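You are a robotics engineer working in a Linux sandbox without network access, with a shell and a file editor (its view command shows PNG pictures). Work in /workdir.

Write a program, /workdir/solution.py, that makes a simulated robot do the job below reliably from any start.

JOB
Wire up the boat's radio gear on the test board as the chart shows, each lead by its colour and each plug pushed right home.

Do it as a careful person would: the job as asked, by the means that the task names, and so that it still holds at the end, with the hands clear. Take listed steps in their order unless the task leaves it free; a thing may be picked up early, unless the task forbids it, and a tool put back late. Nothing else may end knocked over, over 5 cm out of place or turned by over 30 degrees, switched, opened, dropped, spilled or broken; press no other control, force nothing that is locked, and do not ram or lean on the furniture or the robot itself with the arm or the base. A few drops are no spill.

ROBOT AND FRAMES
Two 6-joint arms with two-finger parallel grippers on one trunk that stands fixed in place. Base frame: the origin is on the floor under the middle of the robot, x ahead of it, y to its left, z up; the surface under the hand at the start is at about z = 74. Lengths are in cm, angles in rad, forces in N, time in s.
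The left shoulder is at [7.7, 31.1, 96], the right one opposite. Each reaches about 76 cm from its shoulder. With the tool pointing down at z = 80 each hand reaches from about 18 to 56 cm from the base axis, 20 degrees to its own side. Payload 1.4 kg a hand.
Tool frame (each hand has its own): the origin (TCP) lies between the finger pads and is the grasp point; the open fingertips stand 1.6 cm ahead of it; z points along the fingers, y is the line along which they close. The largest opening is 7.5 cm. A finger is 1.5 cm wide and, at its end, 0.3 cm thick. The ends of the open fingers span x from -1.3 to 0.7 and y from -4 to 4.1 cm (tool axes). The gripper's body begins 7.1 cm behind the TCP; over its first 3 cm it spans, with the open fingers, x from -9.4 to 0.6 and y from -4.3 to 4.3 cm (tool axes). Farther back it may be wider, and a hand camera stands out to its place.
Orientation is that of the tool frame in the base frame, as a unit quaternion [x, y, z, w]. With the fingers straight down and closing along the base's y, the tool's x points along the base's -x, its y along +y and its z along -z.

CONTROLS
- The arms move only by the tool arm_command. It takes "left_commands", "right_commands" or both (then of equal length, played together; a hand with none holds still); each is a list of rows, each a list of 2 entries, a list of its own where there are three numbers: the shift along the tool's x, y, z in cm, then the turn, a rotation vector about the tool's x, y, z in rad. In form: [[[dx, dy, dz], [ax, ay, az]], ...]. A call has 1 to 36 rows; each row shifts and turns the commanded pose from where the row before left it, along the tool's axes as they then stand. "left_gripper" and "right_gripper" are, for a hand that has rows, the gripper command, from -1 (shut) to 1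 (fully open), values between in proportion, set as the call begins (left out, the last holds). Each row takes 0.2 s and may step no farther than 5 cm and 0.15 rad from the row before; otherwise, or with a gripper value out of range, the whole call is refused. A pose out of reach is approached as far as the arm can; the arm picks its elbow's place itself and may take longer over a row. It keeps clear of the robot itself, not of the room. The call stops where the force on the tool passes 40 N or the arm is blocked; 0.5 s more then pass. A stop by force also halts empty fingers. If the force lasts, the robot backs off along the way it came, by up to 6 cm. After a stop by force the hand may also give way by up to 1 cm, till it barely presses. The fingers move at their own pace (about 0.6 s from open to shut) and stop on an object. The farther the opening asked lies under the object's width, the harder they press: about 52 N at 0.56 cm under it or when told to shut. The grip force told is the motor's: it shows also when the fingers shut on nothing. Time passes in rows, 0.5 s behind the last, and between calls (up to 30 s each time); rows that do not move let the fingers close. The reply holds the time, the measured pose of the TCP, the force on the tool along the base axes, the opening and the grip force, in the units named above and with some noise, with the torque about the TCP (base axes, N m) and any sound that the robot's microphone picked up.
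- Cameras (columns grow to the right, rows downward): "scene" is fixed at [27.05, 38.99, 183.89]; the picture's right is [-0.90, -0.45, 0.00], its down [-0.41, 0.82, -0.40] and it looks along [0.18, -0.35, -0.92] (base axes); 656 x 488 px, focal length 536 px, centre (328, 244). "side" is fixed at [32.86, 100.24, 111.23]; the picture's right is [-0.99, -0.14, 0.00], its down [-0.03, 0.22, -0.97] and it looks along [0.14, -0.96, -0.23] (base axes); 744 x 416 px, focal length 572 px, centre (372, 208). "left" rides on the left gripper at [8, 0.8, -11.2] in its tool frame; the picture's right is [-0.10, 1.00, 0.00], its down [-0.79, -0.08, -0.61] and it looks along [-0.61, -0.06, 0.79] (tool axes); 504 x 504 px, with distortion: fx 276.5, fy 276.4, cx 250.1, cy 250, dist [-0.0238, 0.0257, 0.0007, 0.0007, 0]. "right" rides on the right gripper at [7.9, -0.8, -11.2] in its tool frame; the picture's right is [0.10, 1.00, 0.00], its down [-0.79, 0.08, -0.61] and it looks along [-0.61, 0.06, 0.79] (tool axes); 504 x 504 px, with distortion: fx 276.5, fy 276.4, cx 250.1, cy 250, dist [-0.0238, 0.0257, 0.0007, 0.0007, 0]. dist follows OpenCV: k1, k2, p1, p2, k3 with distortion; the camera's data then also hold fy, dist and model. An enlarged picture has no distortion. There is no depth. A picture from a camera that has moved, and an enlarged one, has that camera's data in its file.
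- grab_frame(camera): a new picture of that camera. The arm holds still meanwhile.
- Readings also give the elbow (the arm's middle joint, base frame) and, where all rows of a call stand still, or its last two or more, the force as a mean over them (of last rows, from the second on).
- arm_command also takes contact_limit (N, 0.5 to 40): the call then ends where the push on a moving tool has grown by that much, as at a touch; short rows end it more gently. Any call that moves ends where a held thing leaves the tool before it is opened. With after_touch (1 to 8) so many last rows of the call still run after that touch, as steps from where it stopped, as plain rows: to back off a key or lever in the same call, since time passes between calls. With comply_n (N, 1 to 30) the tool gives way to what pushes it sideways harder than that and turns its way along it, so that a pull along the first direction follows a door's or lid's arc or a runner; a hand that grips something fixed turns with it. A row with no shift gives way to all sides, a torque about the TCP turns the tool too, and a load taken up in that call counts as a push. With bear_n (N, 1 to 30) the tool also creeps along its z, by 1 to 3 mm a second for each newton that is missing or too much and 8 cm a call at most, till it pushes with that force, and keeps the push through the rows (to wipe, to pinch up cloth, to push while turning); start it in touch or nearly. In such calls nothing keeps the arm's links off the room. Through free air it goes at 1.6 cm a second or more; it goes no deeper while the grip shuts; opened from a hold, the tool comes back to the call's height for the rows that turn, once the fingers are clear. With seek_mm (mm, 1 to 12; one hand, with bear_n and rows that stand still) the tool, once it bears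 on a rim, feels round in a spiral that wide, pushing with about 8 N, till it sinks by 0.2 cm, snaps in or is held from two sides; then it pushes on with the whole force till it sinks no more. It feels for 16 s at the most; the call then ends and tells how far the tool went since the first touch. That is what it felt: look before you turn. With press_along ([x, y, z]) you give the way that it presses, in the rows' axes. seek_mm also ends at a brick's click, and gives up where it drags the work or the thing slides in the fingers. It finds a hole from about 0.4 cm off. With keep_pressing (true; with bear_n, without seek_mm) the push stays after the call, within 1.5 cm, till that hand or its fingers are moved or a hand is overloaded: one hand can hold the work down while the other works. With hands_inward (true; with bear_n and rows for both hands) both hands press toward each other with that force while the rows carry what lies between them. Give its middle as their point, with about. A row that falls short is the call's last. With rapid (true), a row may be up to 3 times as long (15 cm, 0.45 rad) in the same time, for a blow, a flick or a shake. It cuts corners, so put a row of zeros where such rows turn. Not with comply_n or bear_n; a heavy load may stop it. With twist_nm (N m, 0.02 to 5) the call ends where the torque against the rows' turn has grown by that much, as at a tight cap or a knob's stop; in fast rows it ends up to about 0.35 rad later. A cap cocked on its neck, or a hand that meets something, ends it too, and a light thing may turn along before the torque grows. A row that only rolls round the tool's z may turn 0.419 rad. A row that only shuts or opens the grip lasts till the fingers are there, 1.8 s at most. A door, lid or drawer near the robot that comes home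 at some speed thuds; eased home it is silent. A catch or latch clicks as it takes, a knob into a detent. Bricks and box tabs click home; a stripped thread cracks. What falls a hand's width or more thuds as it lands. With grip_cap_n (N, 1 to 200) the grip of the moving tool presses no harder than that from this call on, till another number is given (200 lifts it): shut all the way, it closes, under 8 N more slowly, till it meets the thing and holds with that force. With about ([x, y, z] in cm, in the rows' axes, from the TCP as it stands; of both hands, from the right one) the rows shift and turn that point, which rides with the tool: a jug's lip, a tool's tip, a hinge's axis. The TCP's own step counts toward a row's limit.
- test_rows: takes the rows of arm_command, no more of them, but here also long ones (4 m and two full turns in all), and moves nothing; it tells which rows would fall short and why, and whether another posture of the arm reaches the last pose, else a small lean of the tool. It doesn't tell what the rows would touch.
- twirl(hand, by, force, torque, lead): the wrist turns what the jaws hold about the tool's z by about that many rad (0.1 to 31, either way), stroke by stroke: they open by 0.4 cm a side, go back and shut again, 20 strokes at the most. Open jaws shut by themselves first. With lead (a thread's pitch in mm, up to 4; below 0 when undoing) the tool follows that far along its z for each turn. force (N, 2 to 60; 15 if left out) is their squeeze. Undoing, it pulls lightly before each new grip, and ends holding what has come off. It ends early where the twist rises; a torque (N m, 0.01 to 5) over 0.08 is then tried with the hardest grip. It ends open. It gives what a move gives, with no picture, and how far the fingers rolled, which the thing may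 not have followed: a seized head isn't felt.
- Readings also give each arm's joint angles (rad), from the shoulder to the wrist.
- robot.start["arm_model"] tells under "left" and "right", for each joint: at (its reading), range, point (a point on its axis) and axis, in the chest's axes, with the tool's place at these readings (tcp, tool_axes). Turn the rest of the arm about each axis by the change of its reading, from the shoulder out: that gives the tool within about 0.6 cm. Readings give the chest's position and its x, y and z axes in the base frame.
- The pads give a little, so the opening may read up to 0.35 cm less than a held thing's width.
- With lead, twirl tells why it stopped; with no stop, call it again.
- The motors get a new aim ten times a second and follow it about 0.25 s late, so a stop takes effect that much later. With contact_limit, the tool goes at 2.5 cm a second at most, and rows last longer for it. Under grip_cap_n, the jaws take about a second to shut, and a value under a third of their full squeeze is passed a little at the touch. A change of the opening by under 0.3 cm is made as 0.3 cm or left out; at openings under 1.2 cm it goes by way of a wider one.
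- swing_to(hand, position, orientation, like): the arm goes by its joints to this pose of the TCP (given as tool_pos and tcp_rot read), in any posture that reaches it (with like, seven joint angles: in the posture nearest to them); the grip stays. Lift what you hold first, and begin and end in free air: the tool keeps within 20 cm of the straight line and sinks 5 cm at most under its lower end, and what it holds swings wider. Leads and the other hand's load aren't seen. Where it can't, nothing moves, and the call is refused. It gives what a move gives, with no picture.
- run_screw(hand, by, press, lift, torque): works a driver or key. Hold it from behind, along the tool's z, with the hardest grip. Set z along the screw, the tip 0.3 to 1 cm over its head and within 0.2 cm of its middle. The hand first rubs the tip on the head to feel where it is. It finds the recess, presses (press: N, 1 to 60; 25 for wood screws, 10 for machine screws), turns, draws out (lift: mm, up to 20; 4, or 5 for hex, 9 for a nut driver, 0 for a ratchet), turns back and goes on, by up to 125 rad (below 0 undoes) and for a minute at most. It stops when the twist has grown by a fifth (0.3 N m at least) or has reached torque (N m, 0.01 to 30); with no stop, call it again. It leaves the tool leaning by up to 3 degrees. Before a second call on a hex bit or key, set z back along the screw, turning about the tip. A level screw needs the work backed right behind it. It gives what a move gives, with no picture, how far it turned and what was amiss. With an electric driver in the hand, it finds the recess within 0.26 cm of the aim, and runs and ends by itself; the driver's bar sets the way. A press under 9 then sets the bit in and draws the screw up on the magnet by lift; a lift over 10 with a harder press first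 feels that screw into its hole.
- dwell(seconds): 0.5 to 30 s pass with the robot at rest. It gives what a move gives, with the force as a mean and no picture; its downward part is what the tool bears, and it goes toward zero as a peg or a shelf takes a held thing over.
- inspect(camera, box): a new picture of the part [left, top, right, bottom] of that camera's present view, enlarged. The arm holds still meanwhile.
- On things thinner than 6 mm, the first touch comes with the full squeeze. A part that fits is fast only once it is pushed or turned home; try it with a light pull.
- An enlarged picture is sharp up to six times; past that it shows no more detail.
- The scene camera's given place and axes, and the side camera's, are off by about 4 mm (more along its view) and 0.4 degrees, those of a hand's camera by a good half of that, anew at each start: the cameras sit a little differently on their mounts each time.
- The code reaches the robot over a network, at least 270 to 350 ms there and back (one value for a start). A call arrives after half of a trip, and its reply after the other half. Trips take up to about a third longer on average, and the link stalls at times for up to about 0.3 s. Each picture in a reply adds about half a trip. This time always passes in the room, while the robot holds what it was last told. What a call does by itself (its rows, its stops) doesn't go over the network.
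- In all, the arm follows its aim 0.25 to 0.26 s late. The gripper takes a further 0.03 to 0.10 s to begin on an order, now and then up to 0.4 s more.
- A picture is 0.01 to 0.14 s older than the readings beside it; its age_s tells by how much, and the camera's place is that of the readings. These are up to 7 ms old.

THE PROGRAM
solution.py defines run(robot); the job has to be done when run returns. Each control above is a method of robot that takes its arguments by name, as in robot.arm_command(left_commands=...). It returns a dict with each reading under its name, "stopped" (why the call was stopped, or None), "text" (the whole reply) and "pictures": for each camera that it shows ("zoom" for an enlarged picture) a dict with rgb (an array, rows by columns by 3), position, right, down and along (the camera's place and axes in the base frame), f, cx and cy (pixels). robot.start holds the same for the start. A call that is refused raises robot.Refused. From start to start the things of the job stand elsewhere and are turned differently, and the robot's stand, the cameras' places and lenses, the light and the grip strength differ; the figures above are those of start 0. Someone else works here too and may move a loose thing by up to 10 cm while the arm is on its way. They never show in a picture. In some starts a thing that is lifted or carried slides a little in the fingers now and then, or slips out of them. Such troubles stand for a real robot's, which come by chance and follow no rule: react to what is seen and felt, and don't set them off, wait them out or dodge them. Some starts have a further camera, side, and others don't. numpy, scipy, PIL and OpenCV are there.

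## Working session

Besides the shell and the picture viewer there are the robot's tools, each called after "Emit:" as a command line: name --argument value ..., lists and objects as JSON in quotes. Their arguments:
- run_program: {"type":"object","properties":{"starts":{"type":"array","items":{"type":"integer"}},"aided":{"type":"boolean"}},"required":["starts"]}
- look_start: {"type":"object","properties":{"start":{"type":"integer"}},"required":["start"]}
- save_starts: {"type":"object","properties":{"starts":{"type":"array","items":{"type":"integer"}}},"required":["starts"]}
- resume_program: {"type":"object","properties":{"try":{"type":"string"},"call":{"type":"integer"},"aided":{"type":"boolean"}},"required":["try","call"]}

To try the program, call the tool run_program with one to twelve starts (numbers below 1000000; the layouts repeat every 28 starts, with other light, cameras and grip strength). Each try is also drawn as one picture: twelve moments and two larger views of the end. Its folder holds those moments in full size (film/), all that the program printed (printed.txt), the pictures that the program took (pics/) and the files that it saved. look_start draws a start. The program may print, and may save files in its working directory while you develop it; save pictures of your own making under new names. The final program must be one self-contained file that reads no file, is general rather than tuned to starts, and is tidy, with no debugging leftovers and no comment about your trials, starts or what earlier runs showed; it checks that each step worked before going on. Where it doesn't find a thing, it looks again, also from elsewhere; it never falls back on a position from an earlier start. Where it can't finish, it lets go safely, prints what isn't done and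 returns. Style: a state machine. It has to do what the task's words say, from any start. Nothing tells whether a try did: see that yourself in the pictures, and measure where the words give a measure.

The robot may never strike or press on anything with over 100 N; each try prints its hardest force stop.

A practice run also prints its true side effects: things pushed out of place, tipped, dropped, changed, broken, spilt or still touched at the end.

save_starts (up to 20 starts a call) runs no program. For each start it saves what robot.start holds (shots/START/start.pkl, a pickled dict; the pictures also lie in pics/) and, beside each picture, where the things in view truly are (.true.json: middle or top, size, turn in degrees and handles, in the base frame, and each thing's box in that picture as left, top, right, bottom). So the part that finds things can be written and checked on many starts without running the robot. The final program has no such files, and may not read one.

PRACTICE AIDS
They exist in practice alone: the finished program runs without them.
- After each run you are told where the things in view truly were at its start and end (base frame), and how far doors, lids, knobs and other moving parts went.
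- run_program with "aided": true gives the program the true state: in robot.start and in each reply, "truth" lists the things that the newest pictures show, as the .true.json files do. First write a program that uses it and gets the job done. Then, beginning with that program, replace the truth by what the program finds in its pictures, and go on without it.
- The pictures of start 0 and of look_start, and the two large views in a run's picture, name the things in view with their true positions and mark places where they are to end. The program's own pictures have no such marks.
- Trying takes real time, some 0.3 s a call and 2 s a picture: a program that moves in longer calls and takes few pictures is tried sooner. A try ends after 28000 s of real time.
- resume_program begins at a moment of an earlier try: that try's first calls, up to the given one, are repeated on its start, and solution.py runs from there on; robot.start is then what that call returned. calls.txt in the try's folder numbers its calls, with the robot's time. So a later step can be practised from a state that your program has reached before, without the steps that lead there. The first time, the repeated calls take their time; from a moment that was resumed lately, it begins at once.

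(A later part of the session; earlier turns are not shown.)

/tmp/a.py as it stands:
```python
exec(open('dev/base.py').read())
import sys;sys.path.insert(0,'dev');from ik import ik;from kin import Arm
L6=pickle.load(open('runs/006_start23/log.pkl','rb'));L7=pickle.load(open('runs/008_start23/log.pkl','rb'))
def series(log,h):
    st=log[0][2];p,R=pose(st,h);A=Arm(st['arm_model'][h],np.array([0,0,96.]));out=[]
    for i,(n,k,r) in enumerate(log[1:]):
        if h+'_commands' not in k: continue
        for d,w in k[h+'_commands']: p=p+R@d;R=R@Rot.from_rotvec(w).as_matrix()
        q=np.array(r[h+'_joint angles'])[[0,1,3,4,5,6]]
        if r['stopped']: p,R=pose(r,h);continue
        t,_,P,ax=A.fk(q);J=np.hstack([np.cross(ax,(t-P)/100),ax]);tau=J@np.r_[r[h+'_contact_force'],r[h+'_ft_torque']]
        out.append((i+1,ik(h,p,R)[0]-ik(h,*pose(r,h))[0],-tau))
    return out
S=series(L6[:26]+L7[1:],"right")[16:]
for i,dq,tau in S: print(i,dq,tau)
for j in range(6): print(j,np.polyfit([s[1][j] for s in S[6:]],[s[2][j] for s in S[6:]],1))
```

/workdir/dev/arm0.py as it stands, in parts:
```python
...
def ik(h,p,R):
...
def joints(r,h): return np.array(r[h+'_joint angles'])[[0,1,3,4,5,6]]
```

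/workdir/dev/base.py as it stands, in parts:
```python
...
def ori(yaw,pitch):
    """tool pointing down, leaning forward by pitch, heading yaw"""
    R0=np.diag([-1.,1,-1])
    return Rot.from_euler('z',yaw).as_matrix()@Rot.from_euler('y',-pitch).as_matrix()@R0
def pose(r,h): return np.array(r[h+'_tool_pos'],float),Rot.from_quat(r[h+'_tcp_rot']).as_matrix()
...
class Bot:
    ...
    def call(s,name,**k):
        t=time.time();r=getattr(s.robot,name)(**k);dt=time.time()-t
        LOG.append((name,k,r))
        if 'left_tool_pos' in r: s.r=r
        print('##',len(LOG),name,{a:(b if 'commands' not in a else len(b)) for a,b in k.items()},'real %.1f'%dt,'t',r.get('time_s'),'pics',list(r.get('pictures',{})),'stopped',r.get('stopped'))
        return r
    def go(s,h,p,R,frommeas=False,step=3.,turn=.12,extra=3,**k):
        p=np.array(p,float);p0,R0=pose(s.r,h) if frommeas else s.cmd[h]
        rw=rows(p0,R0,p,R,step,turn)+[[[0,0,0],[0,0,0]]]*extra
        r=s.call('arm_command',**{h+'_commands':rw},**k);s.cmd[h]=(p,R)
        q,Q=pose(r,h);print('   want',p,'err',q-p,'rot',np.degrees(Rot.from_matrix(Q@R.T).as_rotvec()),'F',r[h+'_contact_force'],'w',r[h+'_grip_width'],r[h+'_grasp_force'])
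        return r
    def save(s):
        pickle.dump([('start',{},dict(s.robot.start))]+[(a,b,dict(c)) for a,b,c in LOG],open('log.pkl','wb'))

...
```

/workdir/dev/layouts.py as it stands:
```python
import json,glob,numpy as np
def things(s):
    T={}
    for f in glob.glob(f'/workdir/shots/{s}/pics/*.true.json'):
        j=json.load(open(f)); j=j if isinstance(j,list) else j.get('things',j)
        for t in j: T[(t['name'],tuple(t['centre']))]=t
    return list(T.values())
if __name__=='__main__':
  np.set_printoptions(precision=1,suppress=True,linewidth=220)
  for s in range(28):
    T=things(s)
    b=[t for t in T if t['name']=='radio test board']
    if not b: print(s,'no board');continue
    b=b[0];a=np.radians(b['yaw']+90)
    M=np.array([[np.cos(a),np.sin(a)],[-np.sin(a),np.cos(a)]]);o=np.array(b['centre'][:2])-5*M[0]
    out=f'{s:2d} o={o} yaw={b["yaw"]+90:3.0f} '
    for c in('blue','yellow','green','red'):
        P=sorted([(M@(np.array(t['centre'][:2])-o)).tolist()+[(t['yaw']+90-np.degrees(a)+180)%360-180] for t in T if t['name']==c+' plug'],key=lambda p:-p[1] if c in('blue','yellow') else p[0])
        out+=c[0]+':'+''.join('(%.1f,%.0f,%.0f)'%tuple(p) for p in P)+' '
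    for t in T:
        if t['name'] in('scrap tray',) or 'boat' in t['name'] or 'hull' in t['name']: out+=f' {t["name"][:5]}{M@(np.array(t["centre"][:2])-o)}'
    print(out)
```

```bash
cd /workdir
cat > dev/col1.py <<'EOF'
def run(robot):
    b=Bot(robot);D=np.radians;Z=[[0,0,0],[0,0,0]]
    b.call('arm_command',left_commands=[Z],right_commands=[Z],left_gripper=-1,right_gripper=-1)
    def swing(h,p,R):
        q=ik(h,np.array(p,float),R)
        r=b.call('swing_to',hand=h,position=list(map(float,p)),orientation=Rot.from_matrix(R).as_quat().tolist(),like=np.insert(q,2,0).tolist());b.cmd[h]=(np.array(p,float),R)
        print('   err',pose(r,h)[0]-p,joints(r,h)-q)
    for h,y in(('left',14),('right',-24)): swing(h,[34,y,104],ori(0,0))
    for h in('left','right'): b.call('grab_frame',camera=h)
    b.go('left',[38,30,102],ori(0,D(15)));b.call('grab_frame',camera='left')
    b.go('right',[36,-8,100],ori(D(10),D(15)));b.call('grab_frame',camera='right')
    b.save()
EOF
cat dev/base.py dev/arm0.py dev/col1.py > solution.py
```

```text
(no output)
```

Emit:
run_program --starts '[1,3,7,9,13,14,22,24,2,8,20,26]' --aided true

```text
start 1: the program crashed; ended at 2 s after 2 calls; force stops 0; side effects: none; picture: runs/014_start1/film.png
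truly, at the start (base frame, cm): green lead middle [54.3, 30.2, 74.2]; green plug middle [36.1, 32.0, 74.6], turned 84.0 degrees; green plug middle [72.5, 28.3, 74.6], turned -96.0 degrees; blue lead middle [44.1, 5.5, 74.2]; blue plug middle [43.3, 23.7, 74.6], turned 3.0 degrees; blue plug middle [45.0, -12.8, 74.6], turned -177.0 degrees; yellow lead middle [40.7, -0.3, 74.2]; yellow plug middle [37.6, 20.1, 74.6], turned 9.0 degrees; yellow plug middle [44.0, -20.6, 74.6], turned -171.0 degrees; red lead middle [53.8, -35.3, 74.2]; red plug middle [35.8, -33.1, 74.6], turned 83.0 degrees; red plug middle [71.7, -37.7, 74.6], turned -97.0 degrees; scrap tray middle [38.5, 41.0, 75.4], turned -90.0 degrees; motor clamp middle [36.8, 57.0, 74.5], turned -95.0 degrees; launch hull middle [52.0, 55.0, 79.0], turned -90.0 degrees; new motor middle [39.4, 69.2, 75.1], turned -86.0 degrees
truly, at the end (base frame, cm): green lead middle [54.3, 30.2, 74.2]; green plug middle [36.1, 32.0, 74.6], turned 84.0 degrees; green plug middle [72.5, 28.3, 74.6], turned -96.0 degrees; blue lead middle [44.1, 5.5, 74.2]; blue plug middle [43.3, 23.7, 74.6], turned 3.0 degrees; blue plug middle [45.0, -12.8, 74.6], turned -177.0 degrees; yellow lead middle [40.7, -0.3, 74.2]; yellow plug middle [37.6, 20.1, 74.6], turned 9.0 degrees; yellow plug middle [44.0, -20.6, 74.6], turned -171.0 degrees; red lead middle [53.8, -35.3, 74.2]; red plug middle [35.8, -33.1, 74.6], turned 83.0 degrees; red plug middle [71.7, -37.7, 74.6], turned -97.0 degrees; scrap tray middle [38.5, 41.0, 75.4], turned -90.0 degrees; motor clamp middle [36.8, 57.0, 74.5], turned -95.0 degrees; launch hull middle [52.0, 55.0, 79.0], turned -90.0 degrees; new motor middle [39.4, 69.2, 75.1], turned -86.0 degrees
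## 1 arm_command {'left_commands': 1, 'right_commands': 1, 'left_gripper': -1, 'right_gripper': -1} real 0.6 t 1.3 pics [] stopped None
Traceback (most recent call last):
  File "solution.py", line 87, in run
    for h,y in(('left',14),('right',-24)): swing(h,[34,y,104],ori(0,0))
                                           ~~~~~^^^^^^^^^^^^^^^^^^^^^^^
  File "solution.py", line 85, in swing
    r=b.call('swing_to',hand=h,position=list(map(float,p)),orientation=Rot.from_matrix(R).as_quat().tolist(),like=np.insert(q,2,0).tolist());b.cmd[h]=(np.array(p,float),R)
  File "solution.py", line 21, in call
    t=time.time();r=getattr(s.robot,name)(**k);dt=time.time()-t
                    ~~~~~~~~~~~~~~~~~~~~~^^^^^
Refused: it found no way there; nothing moved

start 3: the program crashed; ended at 2 s after 2 calls; force stops 0; side effects: none; picture: runs/014_start3/film.png
truly, at the start (base frame, cm): green lead middle [57.5, 28.6, 74.2]; green plug middle [39.4, 25.9, 74.6], turned 98.0 degrees; green plug middle [75.6, 31.2, 74.6], turned -82.0 degrees; blue lead middle [45.4, -6.4, 74.2]; blue plug middle [45.2, 11.9, 74.6], turned 1.0 degrees; blue plug middle [45.6, -24.7, 74.6], turned -179.0 degrees; yellow lead middle [40.3, -1.7, 74.2]; yellow plug middle [40.9, 18.8, 74.6], turned -2.0 degrees; yellow plug middle [39.8, -22.3, 74.6], turned 178.0 degrees; red lead middle [58.7, -31.5, 74.2]; red plug middle [41.5, -36.9, 74.6], turned 107.0 degrees; red plug middle [76.0, -26.2, 74.6], turned -73.0 degrees; scrap tray middle [38.5, 41.0, 75.4], turned -90.0 degrees; motor clamp middle [36.8, 57.0, 74.5], turned -95.0 degrees; thumb nut middle [42.3, 57.0, 74.8], turned 0.0 degrees; launch hull middle [52.0, 55.0, 79.0], turned -90.0 degrees
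truly, at the end (base frame, cm): green lead middle [57.5, 28.6, 74.2]; green plug middle [39.4, 25.9, 74.6], turned 98.0 degrees; green plug middle [75.6, 31.2, 74.6], turned -82.0 degrees; blue lead middle [45.4, -6.4, 74.2]; blue plug middle [45.2, 11.9, 74.6], turned 1.0 degrees; blue plug middle [45.6, -24.7, 74.6], turned -179.0 degrees; yellow lead middle [40.3, -1.7, 74.2]; yellow plug middle [40.9, 18.8, 74.6], turned -2.0 degrees; yellow plug middle [39.8, -22.3, 74.6], turned 178.0 degrees; red lead middle [58.7, -31.5, 74.2]; red plug middle [41.5, -36.9, 74.6], turned 107.0 degrees; red plug middle [76.0, -26.2, 74.6], turned -73.0 degrees; scrap tray middle [38.5, 41.0, 75.4], turned -90.0 degrees; motor clamp middle [36.8, 57.0, 74.5], turned -95.0 degrees; thumb nut middle [42.3, 57.0, 74.8], turned 0.0 degrees; launch hull middle [52.0, 55.0, 79.0], turned -90.0 degrees
## 1 arm_command {'left_commands': 1, 'right_commands': 1, 'left_gripper': -1, 'right_gripper': -1} real 0.5 t 1.3 pics [] stopped None
Traceback (most recent call last):
  File "solution.py", line 87, in run
    for h,y in(('left',14),('right',-24)): swing(h,[34,y,104],ori(0,0))
                                           ~~~~~^^^^^^^^^^^^^^^^^^^^^^^
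  File "solution.py", line 85, in swing
    r=b.call('swing_to',hand=h,position=list(map(float,p)),orientation=Rot.from_matrix(R).as_quat().tolist(),like=np.insert(q,2,0).tolist());b.cmd[h]=(np.array(p,float),R)
  File "solution.py", line 21, in call
    t=time.time();r=getattr(s.robot,name)(**k);dt=time.time()-t
                    ~~~~~~~~~~~~~~~~~~~~~^^^^^
Refused: it found no way there; nothing moved

start 7: the program crashed; ended at 2 s after 2 calls; force stops 0; side effects: none; picture: runs/014_start7/film.png
truly, at the start (base frame, cm): green lead middle [51.5, 22.6, 74.2]; green plug middle [33.3, 21.1, 74.6], turned 95.0 degrees; green plug middle [69.8, 24.0, 74.6], turned -85.0 degrees; blue lead middle [39.5, -3.4, 74.2]; blue plug middle [40.4, 14.9, 74.6], turned -3.0 degrees; blue plug middle [38.6, -21.7, 74.6], turned 177.0 degrees; yellow lead middle [32.7, -8.2, 74.2]; yellow plug middle [36.1, 12.1, 74.6], turned -9.0 degrees; yellow plug middle [29.4, -28.5, 74.6], turned 171.0 degrees; red lead middle [47.8, -36.9, 74.2]; red plug middle [30.0, -34.1, 74.6], turned 81.0 degrees; red plug middle [65.7, -39.9, 74.6], turned -99.0 degrees; scrap tray middle [33.5, 36.0, 75.4], turned -90.0 degrees; motor clamp middle [31.8, 52.0, 74.5], turned -95.0 degrees; thumb nut middle [37.3, 52.0, 74.8], turned 0.0 degrees; launch hull middle [47.0, 50.0, 79.0], turned -90.0 degrees
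truly, at the end (base frame, cm): green lead middle [51.5, 22.6, 74.2]; green plug middle [33.3, 21.1, 74.6], turned 95.0 degrees; green plug middle [69.8, 24.0, 74.6], turned -85.0 degrees; blue lead middle [39.5, -3.4, 74.2]; blue plug middle [40.4, 14.9, 74.6], turned -3.0 degrees; blue plug middle [38.6, -21.7, 74.6], turned 177.0 degrees; yellow lead middle [32.7, -8.2, 74.2]; yellow plug middle [36.1, 12.1, 74.6], turned -9.0 degrees; yellow plug middle [29.4, -28.5, 74.6], turned 171.0 degrees; red lead middle [47.8, -36.9, 74.2]; red plug middle [30.0, -34.1, 74.6], turned 81.0 degrees; red plug middle [65.7, -39.9, 74.6], turned -99.0 degrees; scrap tray middle [33.5, 36.0, 75.4], turned -90.0 degrees; motor clamp middle [31.8, 52.0, 74.5], turned -95.0 degrees; thumb nut middle [37.3, 52.0, 74.8], turned 0.0 degrees; launch hull middle [47.0, 50.0, 79.0], turned -90.0 degrees
## 1 arm_command {'left_commands': 1, 'right_commands': 1, 'left_gripper': -1, 'right_gripper': -1} real 0.8 t 1.5 pics [] stopped None
Traceback (most recent call last):
  File "solution.py", line 87, in run
    for h,y in(('left',14),('right',-24)): swing(h,[34,y,104],ori(0,0))
                                           ~~~~~^^^^^^^^^^^^^^^^^^^^^^^
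  File "solution.py", line 85, in swing
    r=b.call('swing_to',hand=h,position=list(map(float,p)),orientation=Rot.from_matrix(R).as_quat().tolist(),like=np.insert(q,2,0).tolist());b.cmd[h]=(np.array(p,float),R)
  File "solution.py", line 21, in call
    t=time.time();r=getattr(s.robot,name)(**k);dt=time.time()-t
                    ~~~~~~~~~~~~~~~~~~~~~^^^^^
Refused: it found no way there; nothing moved

start 9: the program crashed; ended at 2 s after 2 calls; force stops 0; side effects: none; picture: runs/014_start9/film.png
truly, at the start (base frame, cm): green lead middle [51.9, 23.8, 74.2]; green plug middle [33.7, 21.6, 74.6], turned 97.0 degrees; green plug middle [70.0, 26.0, 74.6], turned -83.0 degrees; blue lead middle [39.0, -7.1, 74.2]; blue plug middle [41.5, 11.0, 74.6], turned -11.0 degrees; blue plug middle [37.2, -25.2, 74.6], turned 174.0 degrees; yellow lead middle [40.7, -0.6, 74.3]; yellow plug middle [40.4, 19.7, 74.6], turned -8.0 degrees; yellow plug middle [41.0, -21.0, 74.6], turned 178.0 degrees; red lead middle [57.2, -34.8, 74.2]; red plug middle [39.6, -39.3, 74.6], turned 104.0 degrees; scrap tray middle [33.5, 36.0, 75.4], turned -90.0 degrees; motor clamp middle [31.8, 52.0, 74.5], turned -95.0 degrees; thumb nut middle [37.3, 52.0, 74.8], turned 0.0 degrees; launch hull middle [47.0, 50.0, 79.0], turned -90.0 degrees; new motor middle [34.4, 64.2, 75.1], turned -86.0 degrees
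truly, at the end (base frame, cm): green lead middle [51.9, 23.8, 74.2]; green plug middle [33.7, 21.6, 74.6], turned 97.0 degrees; green plug middle [70.0, 26.0, 74.6], turned -83.0 degrees; blue lead middle [39.0, -7.1, 74.2]; blue plug middle [41.5, 11.0, 74.6], turned -11.0 degrees; blue plug middle [37.2, -25.2, 74.6], turned 174.0 degrees; yellow lead middle [40.7, -0.6, 74.3]; yellow plug middle [40.4, 19.7, 74.6], turned -8.0 degrees; yellow plug middle [41.0, -21.0, 74.6], turned 178.0 degrees; red lead middle [57.2, -34.8, 74.2]; red plug middle [39.6, -39.3, 74.6], turned 104.0 degrees; red plug middle [74.7, -30.5, 74.6], turned -76.0 degrees; scrap tray middle [33.5, 36.0, 75.4], turned -90.0 degrees; motor clamp middle [31.8, 52.0, 74.5], turned -95.0 degrees; thumb nut middle [37.3, 52.0, 74.8], turned 0.0 degrees; launch hull middle [47.0, 50.0, 79.0], turned -90.0 degrees
## 1 arm_command {'left_commands': 1, 'right_commands': 1, 'left_gripper': -1, 'right_gripper': -1} real 0.7 t 1.3 pics [] stopped None
Traceback (most recent call last):
  File "solution.py", line 87, in run
    for h,y in(('left',14),('right',-24)): swing(h,[34,y,104],ori(0,0))
                                           ~~~~~^^^^^^^^^^^^^^^^^^^^^^^
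  File "solution.py", line 85, in swing
    r=b.call('swing_to',hand=h,position=list(map(float,p)),orientation=Rot.from_matrix(R).as_quat().tolist(),like=np.insert(q,2,0).tolist());b.cmd[h]=(np.array(p,float),R)
  File "solution.py", line 21, in call
    t=time.time();r=getattr(s.robot,name)(**k);dt=time.time()-t
                    ~~~~~~~~~~~~~~~~~~~~~^^^^^
Refused: it found no way there; nothing moved

start 13: the program crashed; ended at 2 s after 2 calls; force stops 0; side effects: none; picture: runs/014_start13/film.png
truly, at the start (base frame, cm): green lead middle [53.4, 33.9, 74.2]; green plug middle [35.3, 36.3, 74.6], turned 82.0 degrees; green plug middle [71.5, 31.4, 74.6], turned -98.0 degrees; blue lead middle [46.6, 0.5, 74.2]; blue plug middle [48.3, 18.7, 74.6], turned -5.0 degrees; blue plug middle [44.9, -17.7, 74.6], turned 175.0 degrees; yellow lead middle [37.6, 7.7, 74.2]; yellow plug middle [38.5, 28.2, 74.6], turned -3.0 degrees; yellow plug middle [36.7, -12.9, 74.6], turned 177.0 degrees; red lead middle [61.8, -30.1, 74.2]; red plug middle [43.9, -27.6, 74.6], turned 82.0 degrees; red plug middle [79.7, -32.7, 74.6], turned -98.0 degrees; scrap tray middle [38.5, 46.0, 75.4], turned -90.0 degrees; motor clamp middle [36.8, 62.0, 74.5], turned -95.0 degrees; thumb nut middle [42.3, 62.0, 74.8], turned 0.0 degrees; launch hull middle [52.0, 60.0, 79.0], turned -90.0 degrees
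truly, at the end (base frame, cm): green lead middle [53.4, 33.9, 74.2]; green plug middle [35.3, 36.3, 74.6], turned 82.0 degrees; green plug middle [71.5, 31.4, 74.6], turned -98.0 degrees; blue lead middle [46.6, 0.5, 74.2]; blue plug middle [48.3, 18.7, 74.6], turned -5.0 degrees; blue plug middle [44.9, -17.7, 74.6], turned 175.0 degrees; yellow lead middle [37.6, 7.7, 74.2]; yellow plug middle [38.5, 28.2, 74.6], turned -3.0 degrees; yellow plug middle [36.7, -12.9, 74.6], turned 177.0 degrees; red lead middle [61.8, -30.1, 74.2]; red plug middle [43.9, -27.6, 74.6], turned 82.0 degrees; red plug middle [79.7, -32.7, 74.6], turned -98.0 degrees; scrap tray middle [38.5, 46.0, 75.4], turned -90.0 degrees; motor clamp middle [36.8, 62.0, 74.5], turned -95.0 degrees; thumb nut middle [42.3, 62.0, 74.8], turned 0.0 degrees; launch hull middle [52.0, 60.0, 79.0], turned -90.0 degrees
## 1 arm_command {'left_commands': 1, 'right_commands': 1, 'left_gripper': -1, 'right_gripper': -1} real 0.6 t 1.6 pics [] stopped None
Traceback (most recent call last):
  File "solution.py", line 87, in run
    for h,y in(('left',14),('right',-24)): swing(h,[34,y,104],ori(0,0))
                                           ~~~~~^^^^^^^^^^^^^^^^^^^^^^^
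  File "solution.py", line 85, in swing
    r=b.call('swing_to',hand=h,position=list(map(float,p)),orientation=Rot.from_matrix(R).as_quat().tolist(),like=np.insert(q,2,0).tolist());b.cmd[h]=(np.array(p,float),R)
  File "solution.py", line 21, in call
    t=time.time();r=getattr(s.robot,name)(**k);dt=time.time()-t
                    ~~~~~~~~~~~~~~~~~~~~~^^^^^
Refused: it found no way there; nothing moved

start 14: the program crashed; ended at 2 s after 2 calls; force stops 0; side effects: none; picture: runs/014_start14/film.png
truly, at the start (base frame, cm): green lead middle [55.0, 13.8, 74.2]; green plug middle [36.7, 13.8, 74.6], turned 90.0 degrees; green plug middle [73.3, 13.7, 74.6], turned -90.0 degrees; blue lead middle [42.5, -11.9, 74.2]; blue plug middle [42.8, 6.4, 74.6], turned -1.0 degrees; blue plug middle [42.3, -30.2, 74.6], turned 179.0 degrees; yellow lead middle [37.9, -20.8, 74.2]; yellow plug middle [39.7, -0.4, 74.6], turned -5.0 degrees; yellow plug middle [36.1, -41.3, 74.6], turned 175.0 degrees; red lead middle [58.9, -49.9, 74.2]; red plug middle [41.4, -54.4, 74.6], turned 104.0 degrees; motor clamp middle [36.8, 42.0, 74.5], turned -95.0 degrees; thumb nut middle [42.3, 42.0, 74.8], turned 0.0 degrees; scrap tray middle [38.5, 26.0, 75.4], turned -90.0 degrees; new motor middle [39.4, 54.2, 75.1], turned -86.0 degrees; launch hull middle [52.0, 40.0, 79.0], turned -90.0 degrees
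truly, at the end (base frame, cm): green lead middle [55.0, 13.8, 74.2]; green plug middle [36.7, 13.8, 74.6], turned 90.0 degrees; green plug middle [73.3, 13.7, 74.6], turned -90.0 degrees; blue lead middle [42.5, -11.9, 74.2]; blue plug middle [42.8, 6.4, 74.6], turned -1.0 degrees; blue plug middle [42.3, -30.2, 74.6], turned 179.0 degrees; yellow lead middle [37.9, -20.8, 74.2]; yellow plug middle [39.7, -0.4, 74.6], turned -5.0 degrees; yellow plug middle [36.1, -41.3, 74.6], turned 175.0 degrees; red lead middle [58.9, -49.9, 74.2]; red plug middle [41.4, -54.4, 74.6], turned 104.0 degrees; red plug middle [76.4, -45.6, 74.6], turned -76.0 degrees; motor clamp middle [36.8, 42.0, 74.5], turned -95.0 degrees; thumb nut middle [42.3, 42.0, 74.8], turned 0.0 degrees; scrap tray middle [38.5, 26.0, 75.4], turned -90.0 degrees; new motor middle [39.4, 54.2, 75.1], turned -86.0 degrees
## 1 arm_command {'left_commands': 1, 'right_commands': 1, 'left_gripper': -1, 'right_gripper': -1} real 0.6 t 1.3 pics [] stopped None
Traceback (most recent call last):
  File "solution.py", line 87, in run
    for h,y in(('left',14),('right',-24)): swing(h,[34,y,104],ori(0,0))
                                           ~~~~~^^^^^^^^^^^^^^^^^^^^^^^
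  File "solution.py", line 85, in swing
    r=b.call('swing_to',hand=h,position=list(map(float,p)),orientation=Rot.from_matrix(R).as_quat().tolist(),like=np.insert(q,2,0).tolist());b.cmd[h]=(np.array(p,float),R)
  File "solution.py", line 21, in call
    t=time.time();r=getattr(s.robot,name)(**k);dt=time.time()-t
                    ~~~~~~~~~~~~~~~~~~~~~^^^^^
Refused: it found no way there; nothing moved

start 22: the program crashed; ended at 2 s after 2 calls; force stops 0; side effects: none; picture: runs/014_start22/film.png
truly, at the start (base frame, cm): green lead middle [58.2, 15.9, 74.2]; green plug middle [40.0, 14.3, 74.6], turned 95.0 degrees; green plug middle [76.5, 17.5, 74.6], turned -85.0 degrees; blue lead middle [43.3, -10.0, 74.2]; blue plug middle [43.3, 8.3, 74.6], turned 0.0 degrees; blue plug middle [43.4, -28.3, 74.6], turned -180.0 degrees; yellow lead middle [34.0, -12.5, 74.2]; yellow plug middle [35.0, 8.1, 74.6], turned -3.0 degrees; yellow plug middle [33.1, -33.0, 74.6], turned 177.0 degrees; red lead middle [60.2, -37.9, 74.2]; red plug middle [42.1, -38.6, 74.6], turned 92.0 degrees; red plug middle [78.2, -37.4, 74.6], turned -88.0 degrees; motor clamp middle [36.8, 47.0, 74.5], turned -95.0 degrees; scrap tray middle [38.5, 31.0, 75.4], turned -90.0 degrees; thumb nut middle [42.3, 47.0, 74.8], turned 0.0 degrees; launch hull middle [52.0, 45.0, 79.0], turned -90.0 degrees
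truly, at the end (base frame, cm): green lead middle [58.2, 15.9, 74.2]; green plug middle [40.0, 14.3, 74.6], turned 95.0 degrees; green plug middle [76.5, 17.5, 74.6], turned -85.0 degrees; blue lead middle [43.3, -10.0, 74.2]; blue plug middle [43.3, 8.3, 74.6], turned 0.0 degrees; blue plug middle [43.4, -28.3, 74.6], turned -180.0 degrees; yellow lead middle [34.0, -12.5, 74.2]; yellow plug middle [35.0, 8.1, 74.6], turned -3.0 degrees; yellow plug middle [33.1, -33.0, 74.6], turned 177.0 degrees; red lead middle [60.2, -37.9, 74.2]; red plug middle [42.1, -38.6, 74.6], turned 92.0 degrees; red plug middle [78.2, -37.4, 74.6], turned -88.0 degrees; motor clamp middle [36.8, 47.0, 74.5], turned -95.0 degrees; scrap tray middle [38.5, 31.0, 75.4], turned -90.0 degrees; thumb nut middle [42.3, 47.0, 74.8], turned 0.0 degrees; launch hull middle [52.0, 45.0, 79.0], turned -90.0 degrees
## 1 arm_command {'left_commands': 1, 'right_commands': 1, 'left_gripper': -1, 'right_gripper': -1} real 0.7 t 1.7 pics [] stopped None
Traceback (most recent call last):
  File "solution.py", line 87, in run
    for h,y in(('left',14),('right',-24)): swing(h,[34,y,104],ori(0,0))
                                           ~~~~~^^^^^^^^^^^^^^^^^^^^^^^
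  File "solution.py", line 85, in swing
    r=b.call('swing_to',hand=h,position=list(map(float,p)),orientation=Rot.from_matrix(R).as_quat().tolist(),like=np.insert(q,2,0).tolist());b.cmd[h]=(np.array(p,float),R)
  File "solution.py", line 21, in call
    t=time.time();r=getattr(s.robot,name)(**k);dt=time.time()-t
                    ~~~~~~~~~~~~~~~~~~~~~^^^^^
Refused: it found no way there; nothing moved

start 24: the program crashed; ended at 2 s after 2 calls; force stops 0; side effects: none; picture: runs/014_start24/film.png
truly, at the start (base frame, cm): green lead middle [56.6, 29.0, 74.2]; green plug middle [38.5, 31.7, 74.6], turned 81.0 degrees; green plug middle [74.7, 26.2, 74.6], turned -99.0 degrees; blue lead middle [41.6, 3.8, 74.2]; blue plug middle [42.0, 22.1, 74.6], turned -1.0 degrees; blue plug middle [41.3, -14.5, 74.6], turned 179.0 degrees; yellow lead middle [37.2, 1.3, 74.2]; yellow plug middle [36.5, 21.8, 74.6], turned 2.0 degrees; yellow plug middle [38.0, -19.3, 74.6], turned -178.0 degrees; red lead middle [56.7, -29.4, 74.3]; red plug middle [38.6, -28.2, 74.6], turned 87.0 degrees; scrap tray middle [38.5, 41.0, 75.4], turned -90.0 degrees; motor clamp middle [36.8, 57.0, 74.5], turned -95.0 degrees; thumb nut middle [42.3, 57.0, 74.8], turned 0.0 degrees; launch hull middle [52.0, 55.0, 79.0], turned -90.0 degrees; new motor middle [39.4, 69.2, 75.1], turned -86.0 degrees
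truly, at the end (base frame, cm): green lead middle [56.6, 29.0, 74.2]; green plug middle [38.5, 31.7, 74.6], turned 81.0 degrees; green plug middle [74.7, 26.2, 74.6], turned -99.0 degrees; blue lead middle [41.6, 3.8, 74.2]; blue plug middle [42.0, 22.1, 74.6], turned -1.0 degrees; blue plug middle [41.3, -14.5, 74.6], turned 179.0 degrees; yellow lead middle [37.2, 1.3, 74.2]; yellow plug middle [36.5, 21.8, 74.6], turned 2.0 degrees; yellow plug middle [38.0, -19.3, 74.6], turned -178.0 degrees; red lead middle [56.7, -29.4, 74.3]; red plug middle [38.6, -28.2, 74.6], turned 87.0 degrees; red plug middle [74.7, -30.7, 74.6], turned -94.0 degrees; scrap tray middle [38.5, 41.0, 75.4], turned -90.0 degrees; motor clamp middle [36.8, 57.0, 74.5], turned -95.0 degrees; thumb nut middle [42.3, 57.0, 74.8], turned 0.0 degrees; launch hull middle [52.0, 55.0, 79.0], turned -90.0 degrees
## 1 arm_command {'left_commands': 1, 'right_commands': 1, 'left_gripper': -1, 'right_gripper': -1} real 0.6 t 1.3 pics [] stopped None
Traceback (most recent call last):
  File "solution.py", line 87, in run
    for h,y in(('left',14),('right',-24)): swing(h,[34,y,104],ori(0,0))
                                           ~~~~~^^^^^^^^^^^^^^^^^^^^^^^
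  File "solution.py", line 85, in swing
    r=b.call('swing_to',hand=h,position=list(map(float,p)),orientation=Rot.from_matrix(R).as_quat().tolist(),like=np.insert(q,2,0).tolist());b.cmd[h]=(np.array(p,float),R)
  File "solution.py", line 21, in call
    t=time.time();r=getattr(s.robot,name)(**k);dt=time.time()-t
                    ~~~~~~~~~~~~~~~~~~~~~^^^^^
Refused: it found no way there; nothing moved

start 2: the program crashed; ended at 2 s after 2 calls; force stops 0; side effects: none; picture: runs/014_start2/film.png
truly, at the start (base frame, cm): green lead middle [58.7, 15.1, 74.2]; green plug middle [40.5, 17.2, 74.6], turned 83.0 degrees; green plug middle [76.9, 13.0, 74.6], turned -97.0 degrees; blue lead middle [34.9, -18.2, 74.3]; blue plug middle [26.4, -2.3, 74.6], turned 27.0 degrees; blue plug middle [38.0, -35.1, 74.6], turned 173.0 degrees; yellow lead middle [31.5, -14.1, 74.2]; yellow plug middle [35.6, 4.7, 74.6], turned 19.0 degrees; yellow plug middle [29.9, -32.3, 74.6], turned -143.0 degrees; red lead middle [54.0, -51.2, 74.2]; red plug middle [36.3, -54.5, 74.6], turned 100.0 degrees; red plug middle [71.8, -48.1, 74.6], turned -80.0 degrees; radio test board middle [53.1, -15.7, 80.2], turned -88.0 degrees; scrap tray middle [33.5, 26.0, 75.4], turned -90.0 degrees
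truly, at the end (base frame, cm): green lead middle [58.7, 15.1, 74.2]; green plug middle [40.5, 17.2, 74.6], turned 83.0 degrees; green plug middle [76.9, 13.0, 74.6], turned -97.0 degrees; blue lead middle [34.9, -18.2, 74.3]; blue plug middle [26.4, -2.3, 74.6], turned 27.0 degrees; blue plug middle [38.0, -35.1, 74.6], turned 173.0 degrees; yellow lead middle [31.5, -14.1, 74.2]; yellow plug middle [35.6, 4.7, 74.6], turned 19.0 degrees; yellow plug middle [29.9, -32.3, 74.6], turned -143.0 degrees; red lead middle [54.0, -51.2, 74.2]; red plug middle [36.3, -54.5, 74.6], turned 100.0 degrees; red plug middle [71.8, -48.1, 74.6], turned -80.0 degrees; radio test board middle [53.1, -15.7, 80.2], turned -88.0 degrees; scrap tray middle [33.5, 26.0, 75.4], turned -90.0 degrees
## 1 arm_command {'left_commands': 1, 'right_commands': 1, 'left_gripper': -1, 'right_gripper': -1} real 0.6 t 1.3 pics [] stopped None
Traceback (most recent call last):
  File "solution.py", line 87, in run
    for h,y in(('left',14),('right',-24)): swing(h,[34,y,104],ori(0,0))
                                           ~~~~~^^^^^^^^^^^^^^^^^^^^^^^
  File "solution.py", line 85, in swing
    r=b.call('swing_to',hand=h,position=list(map(float,p)),orientation=Rot.from_matrix(R).as_quat().tolist(),like=np.insert(q,2,0).tolist());b.cmd[h]=(np.array(p,float),R)
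  File "solution.py", line 21, in call
    t=time.time();r=getattr(s.robot,name)(**k);dt=time.time()-t
                    ~~~~~~~~~~~~~~~~~~~~~^^^^^
Refused: it found no way there; nothing moved

start 8: the program crashed; ended at 2 s after 2 calls; force stops 0; side effects: none; picture: runs/014_start8/film.png
truly, at the start (base frame, cm): green lead middle [55.6, 20.8, 74.3]; green plug middle [37.3, 19.9, 74.6], turned 93.0 degrees; green plug middle [73.8, 21.5, 74.6], turned -87.0 degrees; blue lead middle [33.5, -4.4, 74.2]; blue plug middle [29.1, 12.9, 74.6], turned 2.0 degrees; blue plug middle [38.4, -21.8, 74.6], turned -169.0 degrees; yellow lead middle [32.6, -0.2, 74.3]; yellow plug middle [31.9, 20.4, 74.6], turned 9.0 degrees; yellow plug middle [33.0, -20.8, 74.6], turned -172.0 degrees; red lead middle [53.2, -37.1, 74.2]; red plug middle [35.1, -37.8, 74.6], turned 92.0 degrees; red plug middle [71.3, -36.5, 74.6], turned -88.0 degrees; radio test board middle [51.9, -6.9, 80.3], turned -100.0 degrees; scrap tray middle [33.5, 36.0, 75.4], turned -90.0 degrees
truly, at the end (base frame, cm): green lead middle [55.6, 20.8, 74.3]; green plug middle [37.3, 19.9, 74.6], turned 93.0 degrees; green plug middle [73.8, 21.5, 74.6], turned -87.0 degrees; blue lead middle [33.5, -4.4, 74.2]; blue plug middle [29.1, 12.9, 74.6], turned 2.0 degrees; blue plug middle [38.4, -21.8, 74.6], turned -169.0 degrees; yellow lead middle [32.6, -0.2, 74.3]; yellow plug middle [31.9, 20.4, 74.6], turned 9.0 degrees; yellow plug middle [33.0, -20.8, 74.6], turned -172.0 degrees; red lead middle [53.2, -37.1, 74.2]; red plug middle [35.1, -37.8, 74.6], turned 92.0 degrees; red plug middle [71.3, -36.5, 74.6], turned -88.0 degrees; radio test board middle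 [51.9, -6.9, 80.3], turned -100.0 degrees; scrap tray middle [33.5, 36.0, 75.4], turned -90.0 degrees
## 1 arm_command {'left_commands': 1, 'right_commands': 1, 'left_gripper': -1, 'right_gripper': -1} real 0.6 t 1.3 pics [] stopped None
Traceback (most recent call last):
  File "solution.py", line 87, in run
    for h,y in(('left',14),('right',-24)): swing(h,[34,y,104],ori(0,0))
                                           ~~~~~^^^^^^^^^^^^^^^^^^^^^^^
  File "solution.py", line 85, in swing
    r=b.call('swing_to',hand=h,position=list(map(float,p)),orientation=Rot.from_matrix(R).as_quat().tolist(),like=np.insert(q,2,0).tolist());b.cmd[h]=(np.array(p,float),R)
  File "solution.py", line 21, in call
    t=time.time();r=getattr(s.robot,name)(**k);dt=time.time()-t
                    ~~~~~~~~~~~~~~~~~~~~~^^^^^
Refused: it found no way there; nothing moved

start 20: the program crashed; ended at 2 s after 2 calls; force stops 0; side effects: none; picture: runs/014_start20/film.png
truly, at the start (base frame, cm): green lead middle [54.0, 14.3, 74.2]; green plug middle [35.8, 12.7, 74.6], turned 95.0 degrees; green plug middle [72.2, 15.9, 74.6], turned -85.0 degrees; blue lead middle [43.4, -8.6, 74.2]; blue plug middle [43.4, 9.7, 74.6], turned 0.0 degrees; blue plug middle [43.4, -26.9, 74.6], turned 180.0 degrees; yellow lead middle [38.6, -16.1, 74.2]; yellow plug middle [34.5, 4.1, 74.6], turned 12.0 degrees; yellow plug middle [42.8, -36.2, 74.6], turned -168.0 degrees; red lead middle [61.2, -47.8, 74.2]; red plug middle [43.4, -51.0, 74.6], turned 100.0 degrees; red plug middle [79.0, -44.9, 74.6], turned -80.0 degrees; radio test board middle [54.9, -14.2, 80.2], turned -83.0 degrees; scrap tray middle [38.5, 26.0, 75.4], turned -90.0 degrees
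truly, at the end (base frame, cm): green lead middle [54.0, 14.3, 74.2]; green plug middle [35.8, 12.7, 74.6], turned 95.0 degrees; green plug middle [72.2, 15.9, 74.6], turned -85.0 degrees; blue lead middle [43.4, -8.6, 74.2]; blue plug middle [43.4, 9.7, 74.6], turned 0.0 degrees; blue plug middle [43.4, -26.9, 74.6], turned 180.0 degrees; yellow lead middle [38.6, -16.1, 74.2]; yellow plug middle [34.5, 4.1, 74.6], turned 12.0 degrees; yellow plug middle [42.8, -36.2, 74.6], turned -168.0 degrees; red lead middle [61.2, -47.8, 74.2]; red plug middle [43.4, -51.0, 74.6], turned 100.0 degrees; red plug middle [79.0, -44.9, 74.6], turned -80.0 degrees; radio test board middle [54.9, -14.2, 80.2], turned -83.0 degrees; scrap tray middle [38.5, 26.0, 75.4], turned -90.0 degrees
## 1 arm_command {'left_commands': 1, 'right_commands': 1, 'left_gripper': -1, 'right_gripper': -1} real 0.7 t 1.3 pics [] stopped None
Traceback (most recent call last):
  File "solution.py", line 87, in run
    for h,y in(('left',14),('right',-24)): swing(h,[34,y,104],ori(0,0))
                                           ~~~~~^^^^^^^^^^^^^^^^^^^^^^^
  File "solution.py", line 85, in swing
    r=b.call('swing_to',hand=h,position=list(map(float,p)),orientation=Rot.from_matrix(R).as_quat().tolist(),like=np.insert(q,2,0).tolist());b.cmd[h]=(np.array(p,float),R)
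  File "solution.py", line 21, in call
    t=time.time();r=getattr(s.robot,name)(**k);dt=time.time()-t
                    ~~~~~~~~~~~~~~~~~~~~~^^^^^
Refused: it found no way there; nothing moved

start 26: the program crashed; ended at 2 s after 2 calls; force stops 0; side effects: none; picture: runs/014_start26/film.png
truly, at the start (base frame, cm): green lead middle [60.6, 20.9, 74.2]; green plug middle [42.5, 23.1, 74.6], turned 83.0 degrees; blue lead middle [41.1, -14.1, 74.2]; blue plug middle [41.9, 4.2, 74.6], turned -2.0 degrees; blue plug middle [40.4, -32.4, 74.6], turned 178.0 degrees; yellow lead middle [30.7, -8.5, 74.2]; yellow plug middle [33.6, 11.9, 74.6], turned -8.0 degrees; yellow plug middle [28.0, -28.9, 74.6], turned 172.0 degrees; red lead middle [47.4, -44.9, 74.2]; red plug middle [29.5, -42.6, 74.6], turned 82.0 degrees; red plug middle [65.3, -47.4, 74.6], turned -98.0 degrees; radio test board middle [51.0, -11.6, 80.2], turned -91.0 degrees; scrap tray middle [33.5, 31.0, 75.4], turned -90.0 degrees
truly, at the end (base frame, cm): green lead middle [60.6, 20.9, 74.2]; green plug middle [42.5, 23.1, 74.6], turned 83.0 degrees; green plug middle [78.8, 18.6, 74.6], turned -97.0 degrees; blue lead middle [41.1, -14.1, 74.2]; blue plug middle [41.9, 4.2, 74.6], turned -2.0 degrees; blue plug middle [40.4, -32.4, 74.6], turned 178.0 degrees; yellow lead middle [30.7, -8.5, 74.2]; yellow plug middle [33.6, 11.9, 74.6], turned -8.0 degrees; yellow plug middle [28.0, -28.9, 74.6], turned 172.0 degrees; red lead middle [47.4, -44.9, 74.2]; red plug middle [29.5, -42.6, 74.6], turned 82.0 degrees; red plug middle [65.3, -47.4, 74.6], turned -98.0 degrees; radio test board middle [51.0, -11.6, 80.2], turned -91.0 degrees; scrap tray middle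 [33.5, 31.0, 75.4], turned -90.0 degrees
## 1 arm_command {'left_commands': 1, 'right_commands': 1, 'left_gripper': -1, 'right_gripper': -1} real 0.6 t 1.3 pics [] stopped None
Traceback (most recent call last):
  File "solution.py", line 87, in run
    for h,y in(('left',14),('right',-24)): swing(h,[34,y,104],ori(0,0))
                                           ~~~~~^^^^^^^^^^^^^^^^^^^^^^^
  File "solution.py", line 85, in swing
    r=b.call('swing_to',hand=h,position=list(map(float,p)),orientation=Rot.from_matrix(R).as_quat().tolist(),like=np.insert(q,2,0).tolist());b.cmd[h]=(np.array(p,float),R)
  File "solution.py", line 21, in call
    t=time.time();r=getattr(s.robot,name)(**k);dt=time.time()-t
                    ~~~~~~~~~~~~~~~~~~~~~^^^^^
Refused: it found no way there; nothing moved
```

```bash
cd /workdir
cat dev/base.py dev/arm0.py > /tmp/a.py; python -i /tmp/a.py <<'EOF' 2>/dev/null
D=np.radians
for p,pt in(([34,14,104],0),([34,14,100],0),([34,14,104],10),([34,14,102],10),([32,14,102],10),([34,14,104],15),([36,8,102],10),([36,30,102],10),([40,30,100],10)):
    p=np.array(p,float);R=ori(0,D(pt));print(p,pt,ik('left',p,R),p+R@[8,.8,-11.2])

EOF
```

```text
[ 34.  14. 104.] 0 [0.459 0.392 1.111 1.638 1.571 0.459] [ 26.   14.8 115.2]
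[ 34.  14. 100.] 0 [0.459 0.353 1.329 1.46  1.571 0.459] [ 26.   14.8 111.2]
[ 34.  14. 104.] 10 [0.498 0.232 1.307 1.448 1.654 0.491] [ 24.177  14.8   113.641]
[ 34.  14. 102.] 10 [0.498 0.213 1.412 1.362 1.654 0.491] [ 24.177  14.8   111.641]
[ 32.  14. 102.] 10 [0.528 0.145 1.494 1.352 1.658 0.521] [ 22.177  14.8   111.641]
[ 34.  14. 104.] 15 [0.52  0.156 1.401 1.356 1.7   0.505] [ 23.374  14.8   112.748]
[ 36.   8. 102.] 10 [0.61  0.427 1.126 1.445 1.671 0.603] [ 26.177   8.8   111.641]
[ 36.  30. 102.] 10 [-0.     0.125  1.517  1.325  1.571 -0.   ] [ 26.177  30.8   111.641]
[ 40.  30. 100.] 10 [-0.     0.273  1.419  1.276  1.571 -0.   ] [ 30.177  30.8   109.641]
```

```bash
cd /workdir; sed -i 's/swing(h,\[34,y,104\],ori(0,0))/swing(h,[31,y,101],ori(0,D(5)))/; s/b.go(.left.,\[38,30,102\]/b.go("left",[38,30,101]/' dev/col1.py; cat dev/base.py dev/arm0.py dev/col1.py > solution.py
```

```text
(no output)
```

Emit:
run_program --starts '[1]' --aided true

```text
start 1: the program ran to its end; ended at 12 s after 9 calls; force stops 0; side effects: none; picture: runs/015_start1/film.png
truly, at the start (base frame, cm): green lead middle [54.3, 30.2, 74.2]; green plug middle [36.1, 32.0, 74.6], turned 84.0 degrees; green plug middle [72.5, 28.3, 74.6], turned -96.0 degrees; blue lead middle [44.1, 5.5, 74.2]; blue plug middle [43.3, 23.7, 74.6], turned 3.0 degrees; blue plug middle [45.0, -12.8, 74.6], turned -177.0 degrees; yellow lead middle [40.7, -0.3, 74.2]; yellow plug middle [37.6, 20.1, 74.6], turned 9.0 degrees; yellow plug middle [44.0, -20.6, 74.6], turned -171.0 degrees; red lead middle [53.8, -35.3, 74.2]; red plug middle [35.8, -33.1, 74.6], turned 83.0 degrees; red plug middle [71.7, -37.7, 74.6], turned -97.0 degrees; scrap tray middle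 [38.5, 41.0, 75.4], turned -90.0 degrees; motor clamp middle [36.8, 57.0, 74.5], turned -95.0 degrees; launch hull middle [52.0, 55.0, 79.0], turned -90.0 degrees; new motor middle [39.4, 69.2, 75.1], turned -86.0 degrees
truly, at the end (base frame, cm): green lead middle [54.3, 30.2, 74.2]; green plug middle [36.1, 32.0, 74.6], turned 84.0 degrees; green plug middle [72.5, 28.3, 74.6], turned -96.0 degrees; blue lead middle [44.1, 5.5, 74.2]; blue plug middle [43.3, 23.7, 74.6], turned 3.0 degrees; blue plug middle [45.0, -12.8, 74.6], turned -177.0 degrees; yellow lead middle [40.7, -0.3, 74.2]; yellow plug middle [37.6, 20.1, 74.6], turned 9.0 degrees; yellow plug middle [44.0, -20.6, 74.6], turned -171.0 degrees; red lead middle [53.8, -35.3, 74.2]; red plug middle [71.7, -37.7, 74.6], turned -97.0 degrees; scrap tray middle [38.5, 41.0, 75.4], turned -90.0 degrees; radio test board middle [58.0, -2.5, 80.2], turned -81.0 degrees; launch hull middle [52.0, 55.0, 79.0], turned -90.0 degrees; motor clamp middle [36.8, 57.0, 74.5], turned -95.0 degrees; thumb nut middle [42.3, 57.0, 74.8], turned 0.0 degrees
## 1 arm_command {'left_commands': 1, 'right_commands': 1, 'left_gripper': -1, 'right_gripper': -1} real 0.5 t 1.3 pics [] stopped None
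## 2 swing_to {'hand': 'left', 'position': [31.0, 14.0, 101.0], 'orientation': [0.0, 0.9990482215818577, 0.0, 0.04361938736533599], 'like': [0.5201655189282787, 0.17626310845594473, 0.0, 1.5019799723240572, 1.3875777739715738, 1.6141283620030562, 0.5185228032178678]} real 0.7 t 3.0 pics [] stopped None
   err [-0.11 -0.14 -0.01] [-0.002 -0.015  0.018 -0.023 -0.024 -0.048]
## 3 swing_to {'hand': 'right', 'position': [31.0, -24.0, 101.0], 'orientation': [0.0, 0.9990482215818577, 0.0, 0.04361938736533599], 'like': [0.21157840433095593, 0.033643009257637746, 0.0, 1.6605742636028609, 1.3620453633778156, 1.5891003483626571, 0.21079696711890472]} real 0.5 t 4.3 pics [] stopped None
   err [1.08 0.57 0.27] [-0.001  0.013 -0.027 -0.02  -0.009  0.042]
## 4 grab_frame {'camera': 'left'} real 0.7 t None pics ['left'] stopped None
## 5 grab_frame {'camera': 'right'} real 0.6 t None pics ['right'] stopped None
## 6 arm_command {'left_commands': 9} real 1.1 t 7.9 pics [] stopped None
   want [ 38.  30. 101.] err [-0.54  0.13 -0.23] rot [0.676 1.788 1.014] F [0.9, 0.4, -0.3] w 0.0 44.7
## 7 grab_frame {'camera': 'left'} real 0.7 t None pics ['left'] stopped None
## 8 arm_command {'right_commands': 9} real 1.0 t 11.1 pics [] stopped None
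   want [ 36.  -8. 100.] err [-0.93 -0.71  0.06] rot [-0.311  1.935  0.749] F [-2.3, -3.0, -1.0] w 0.0 45.0
## 9 grab_frame {'camera': 'right'} real 0.7 t None pics ['right'] stopped None
```

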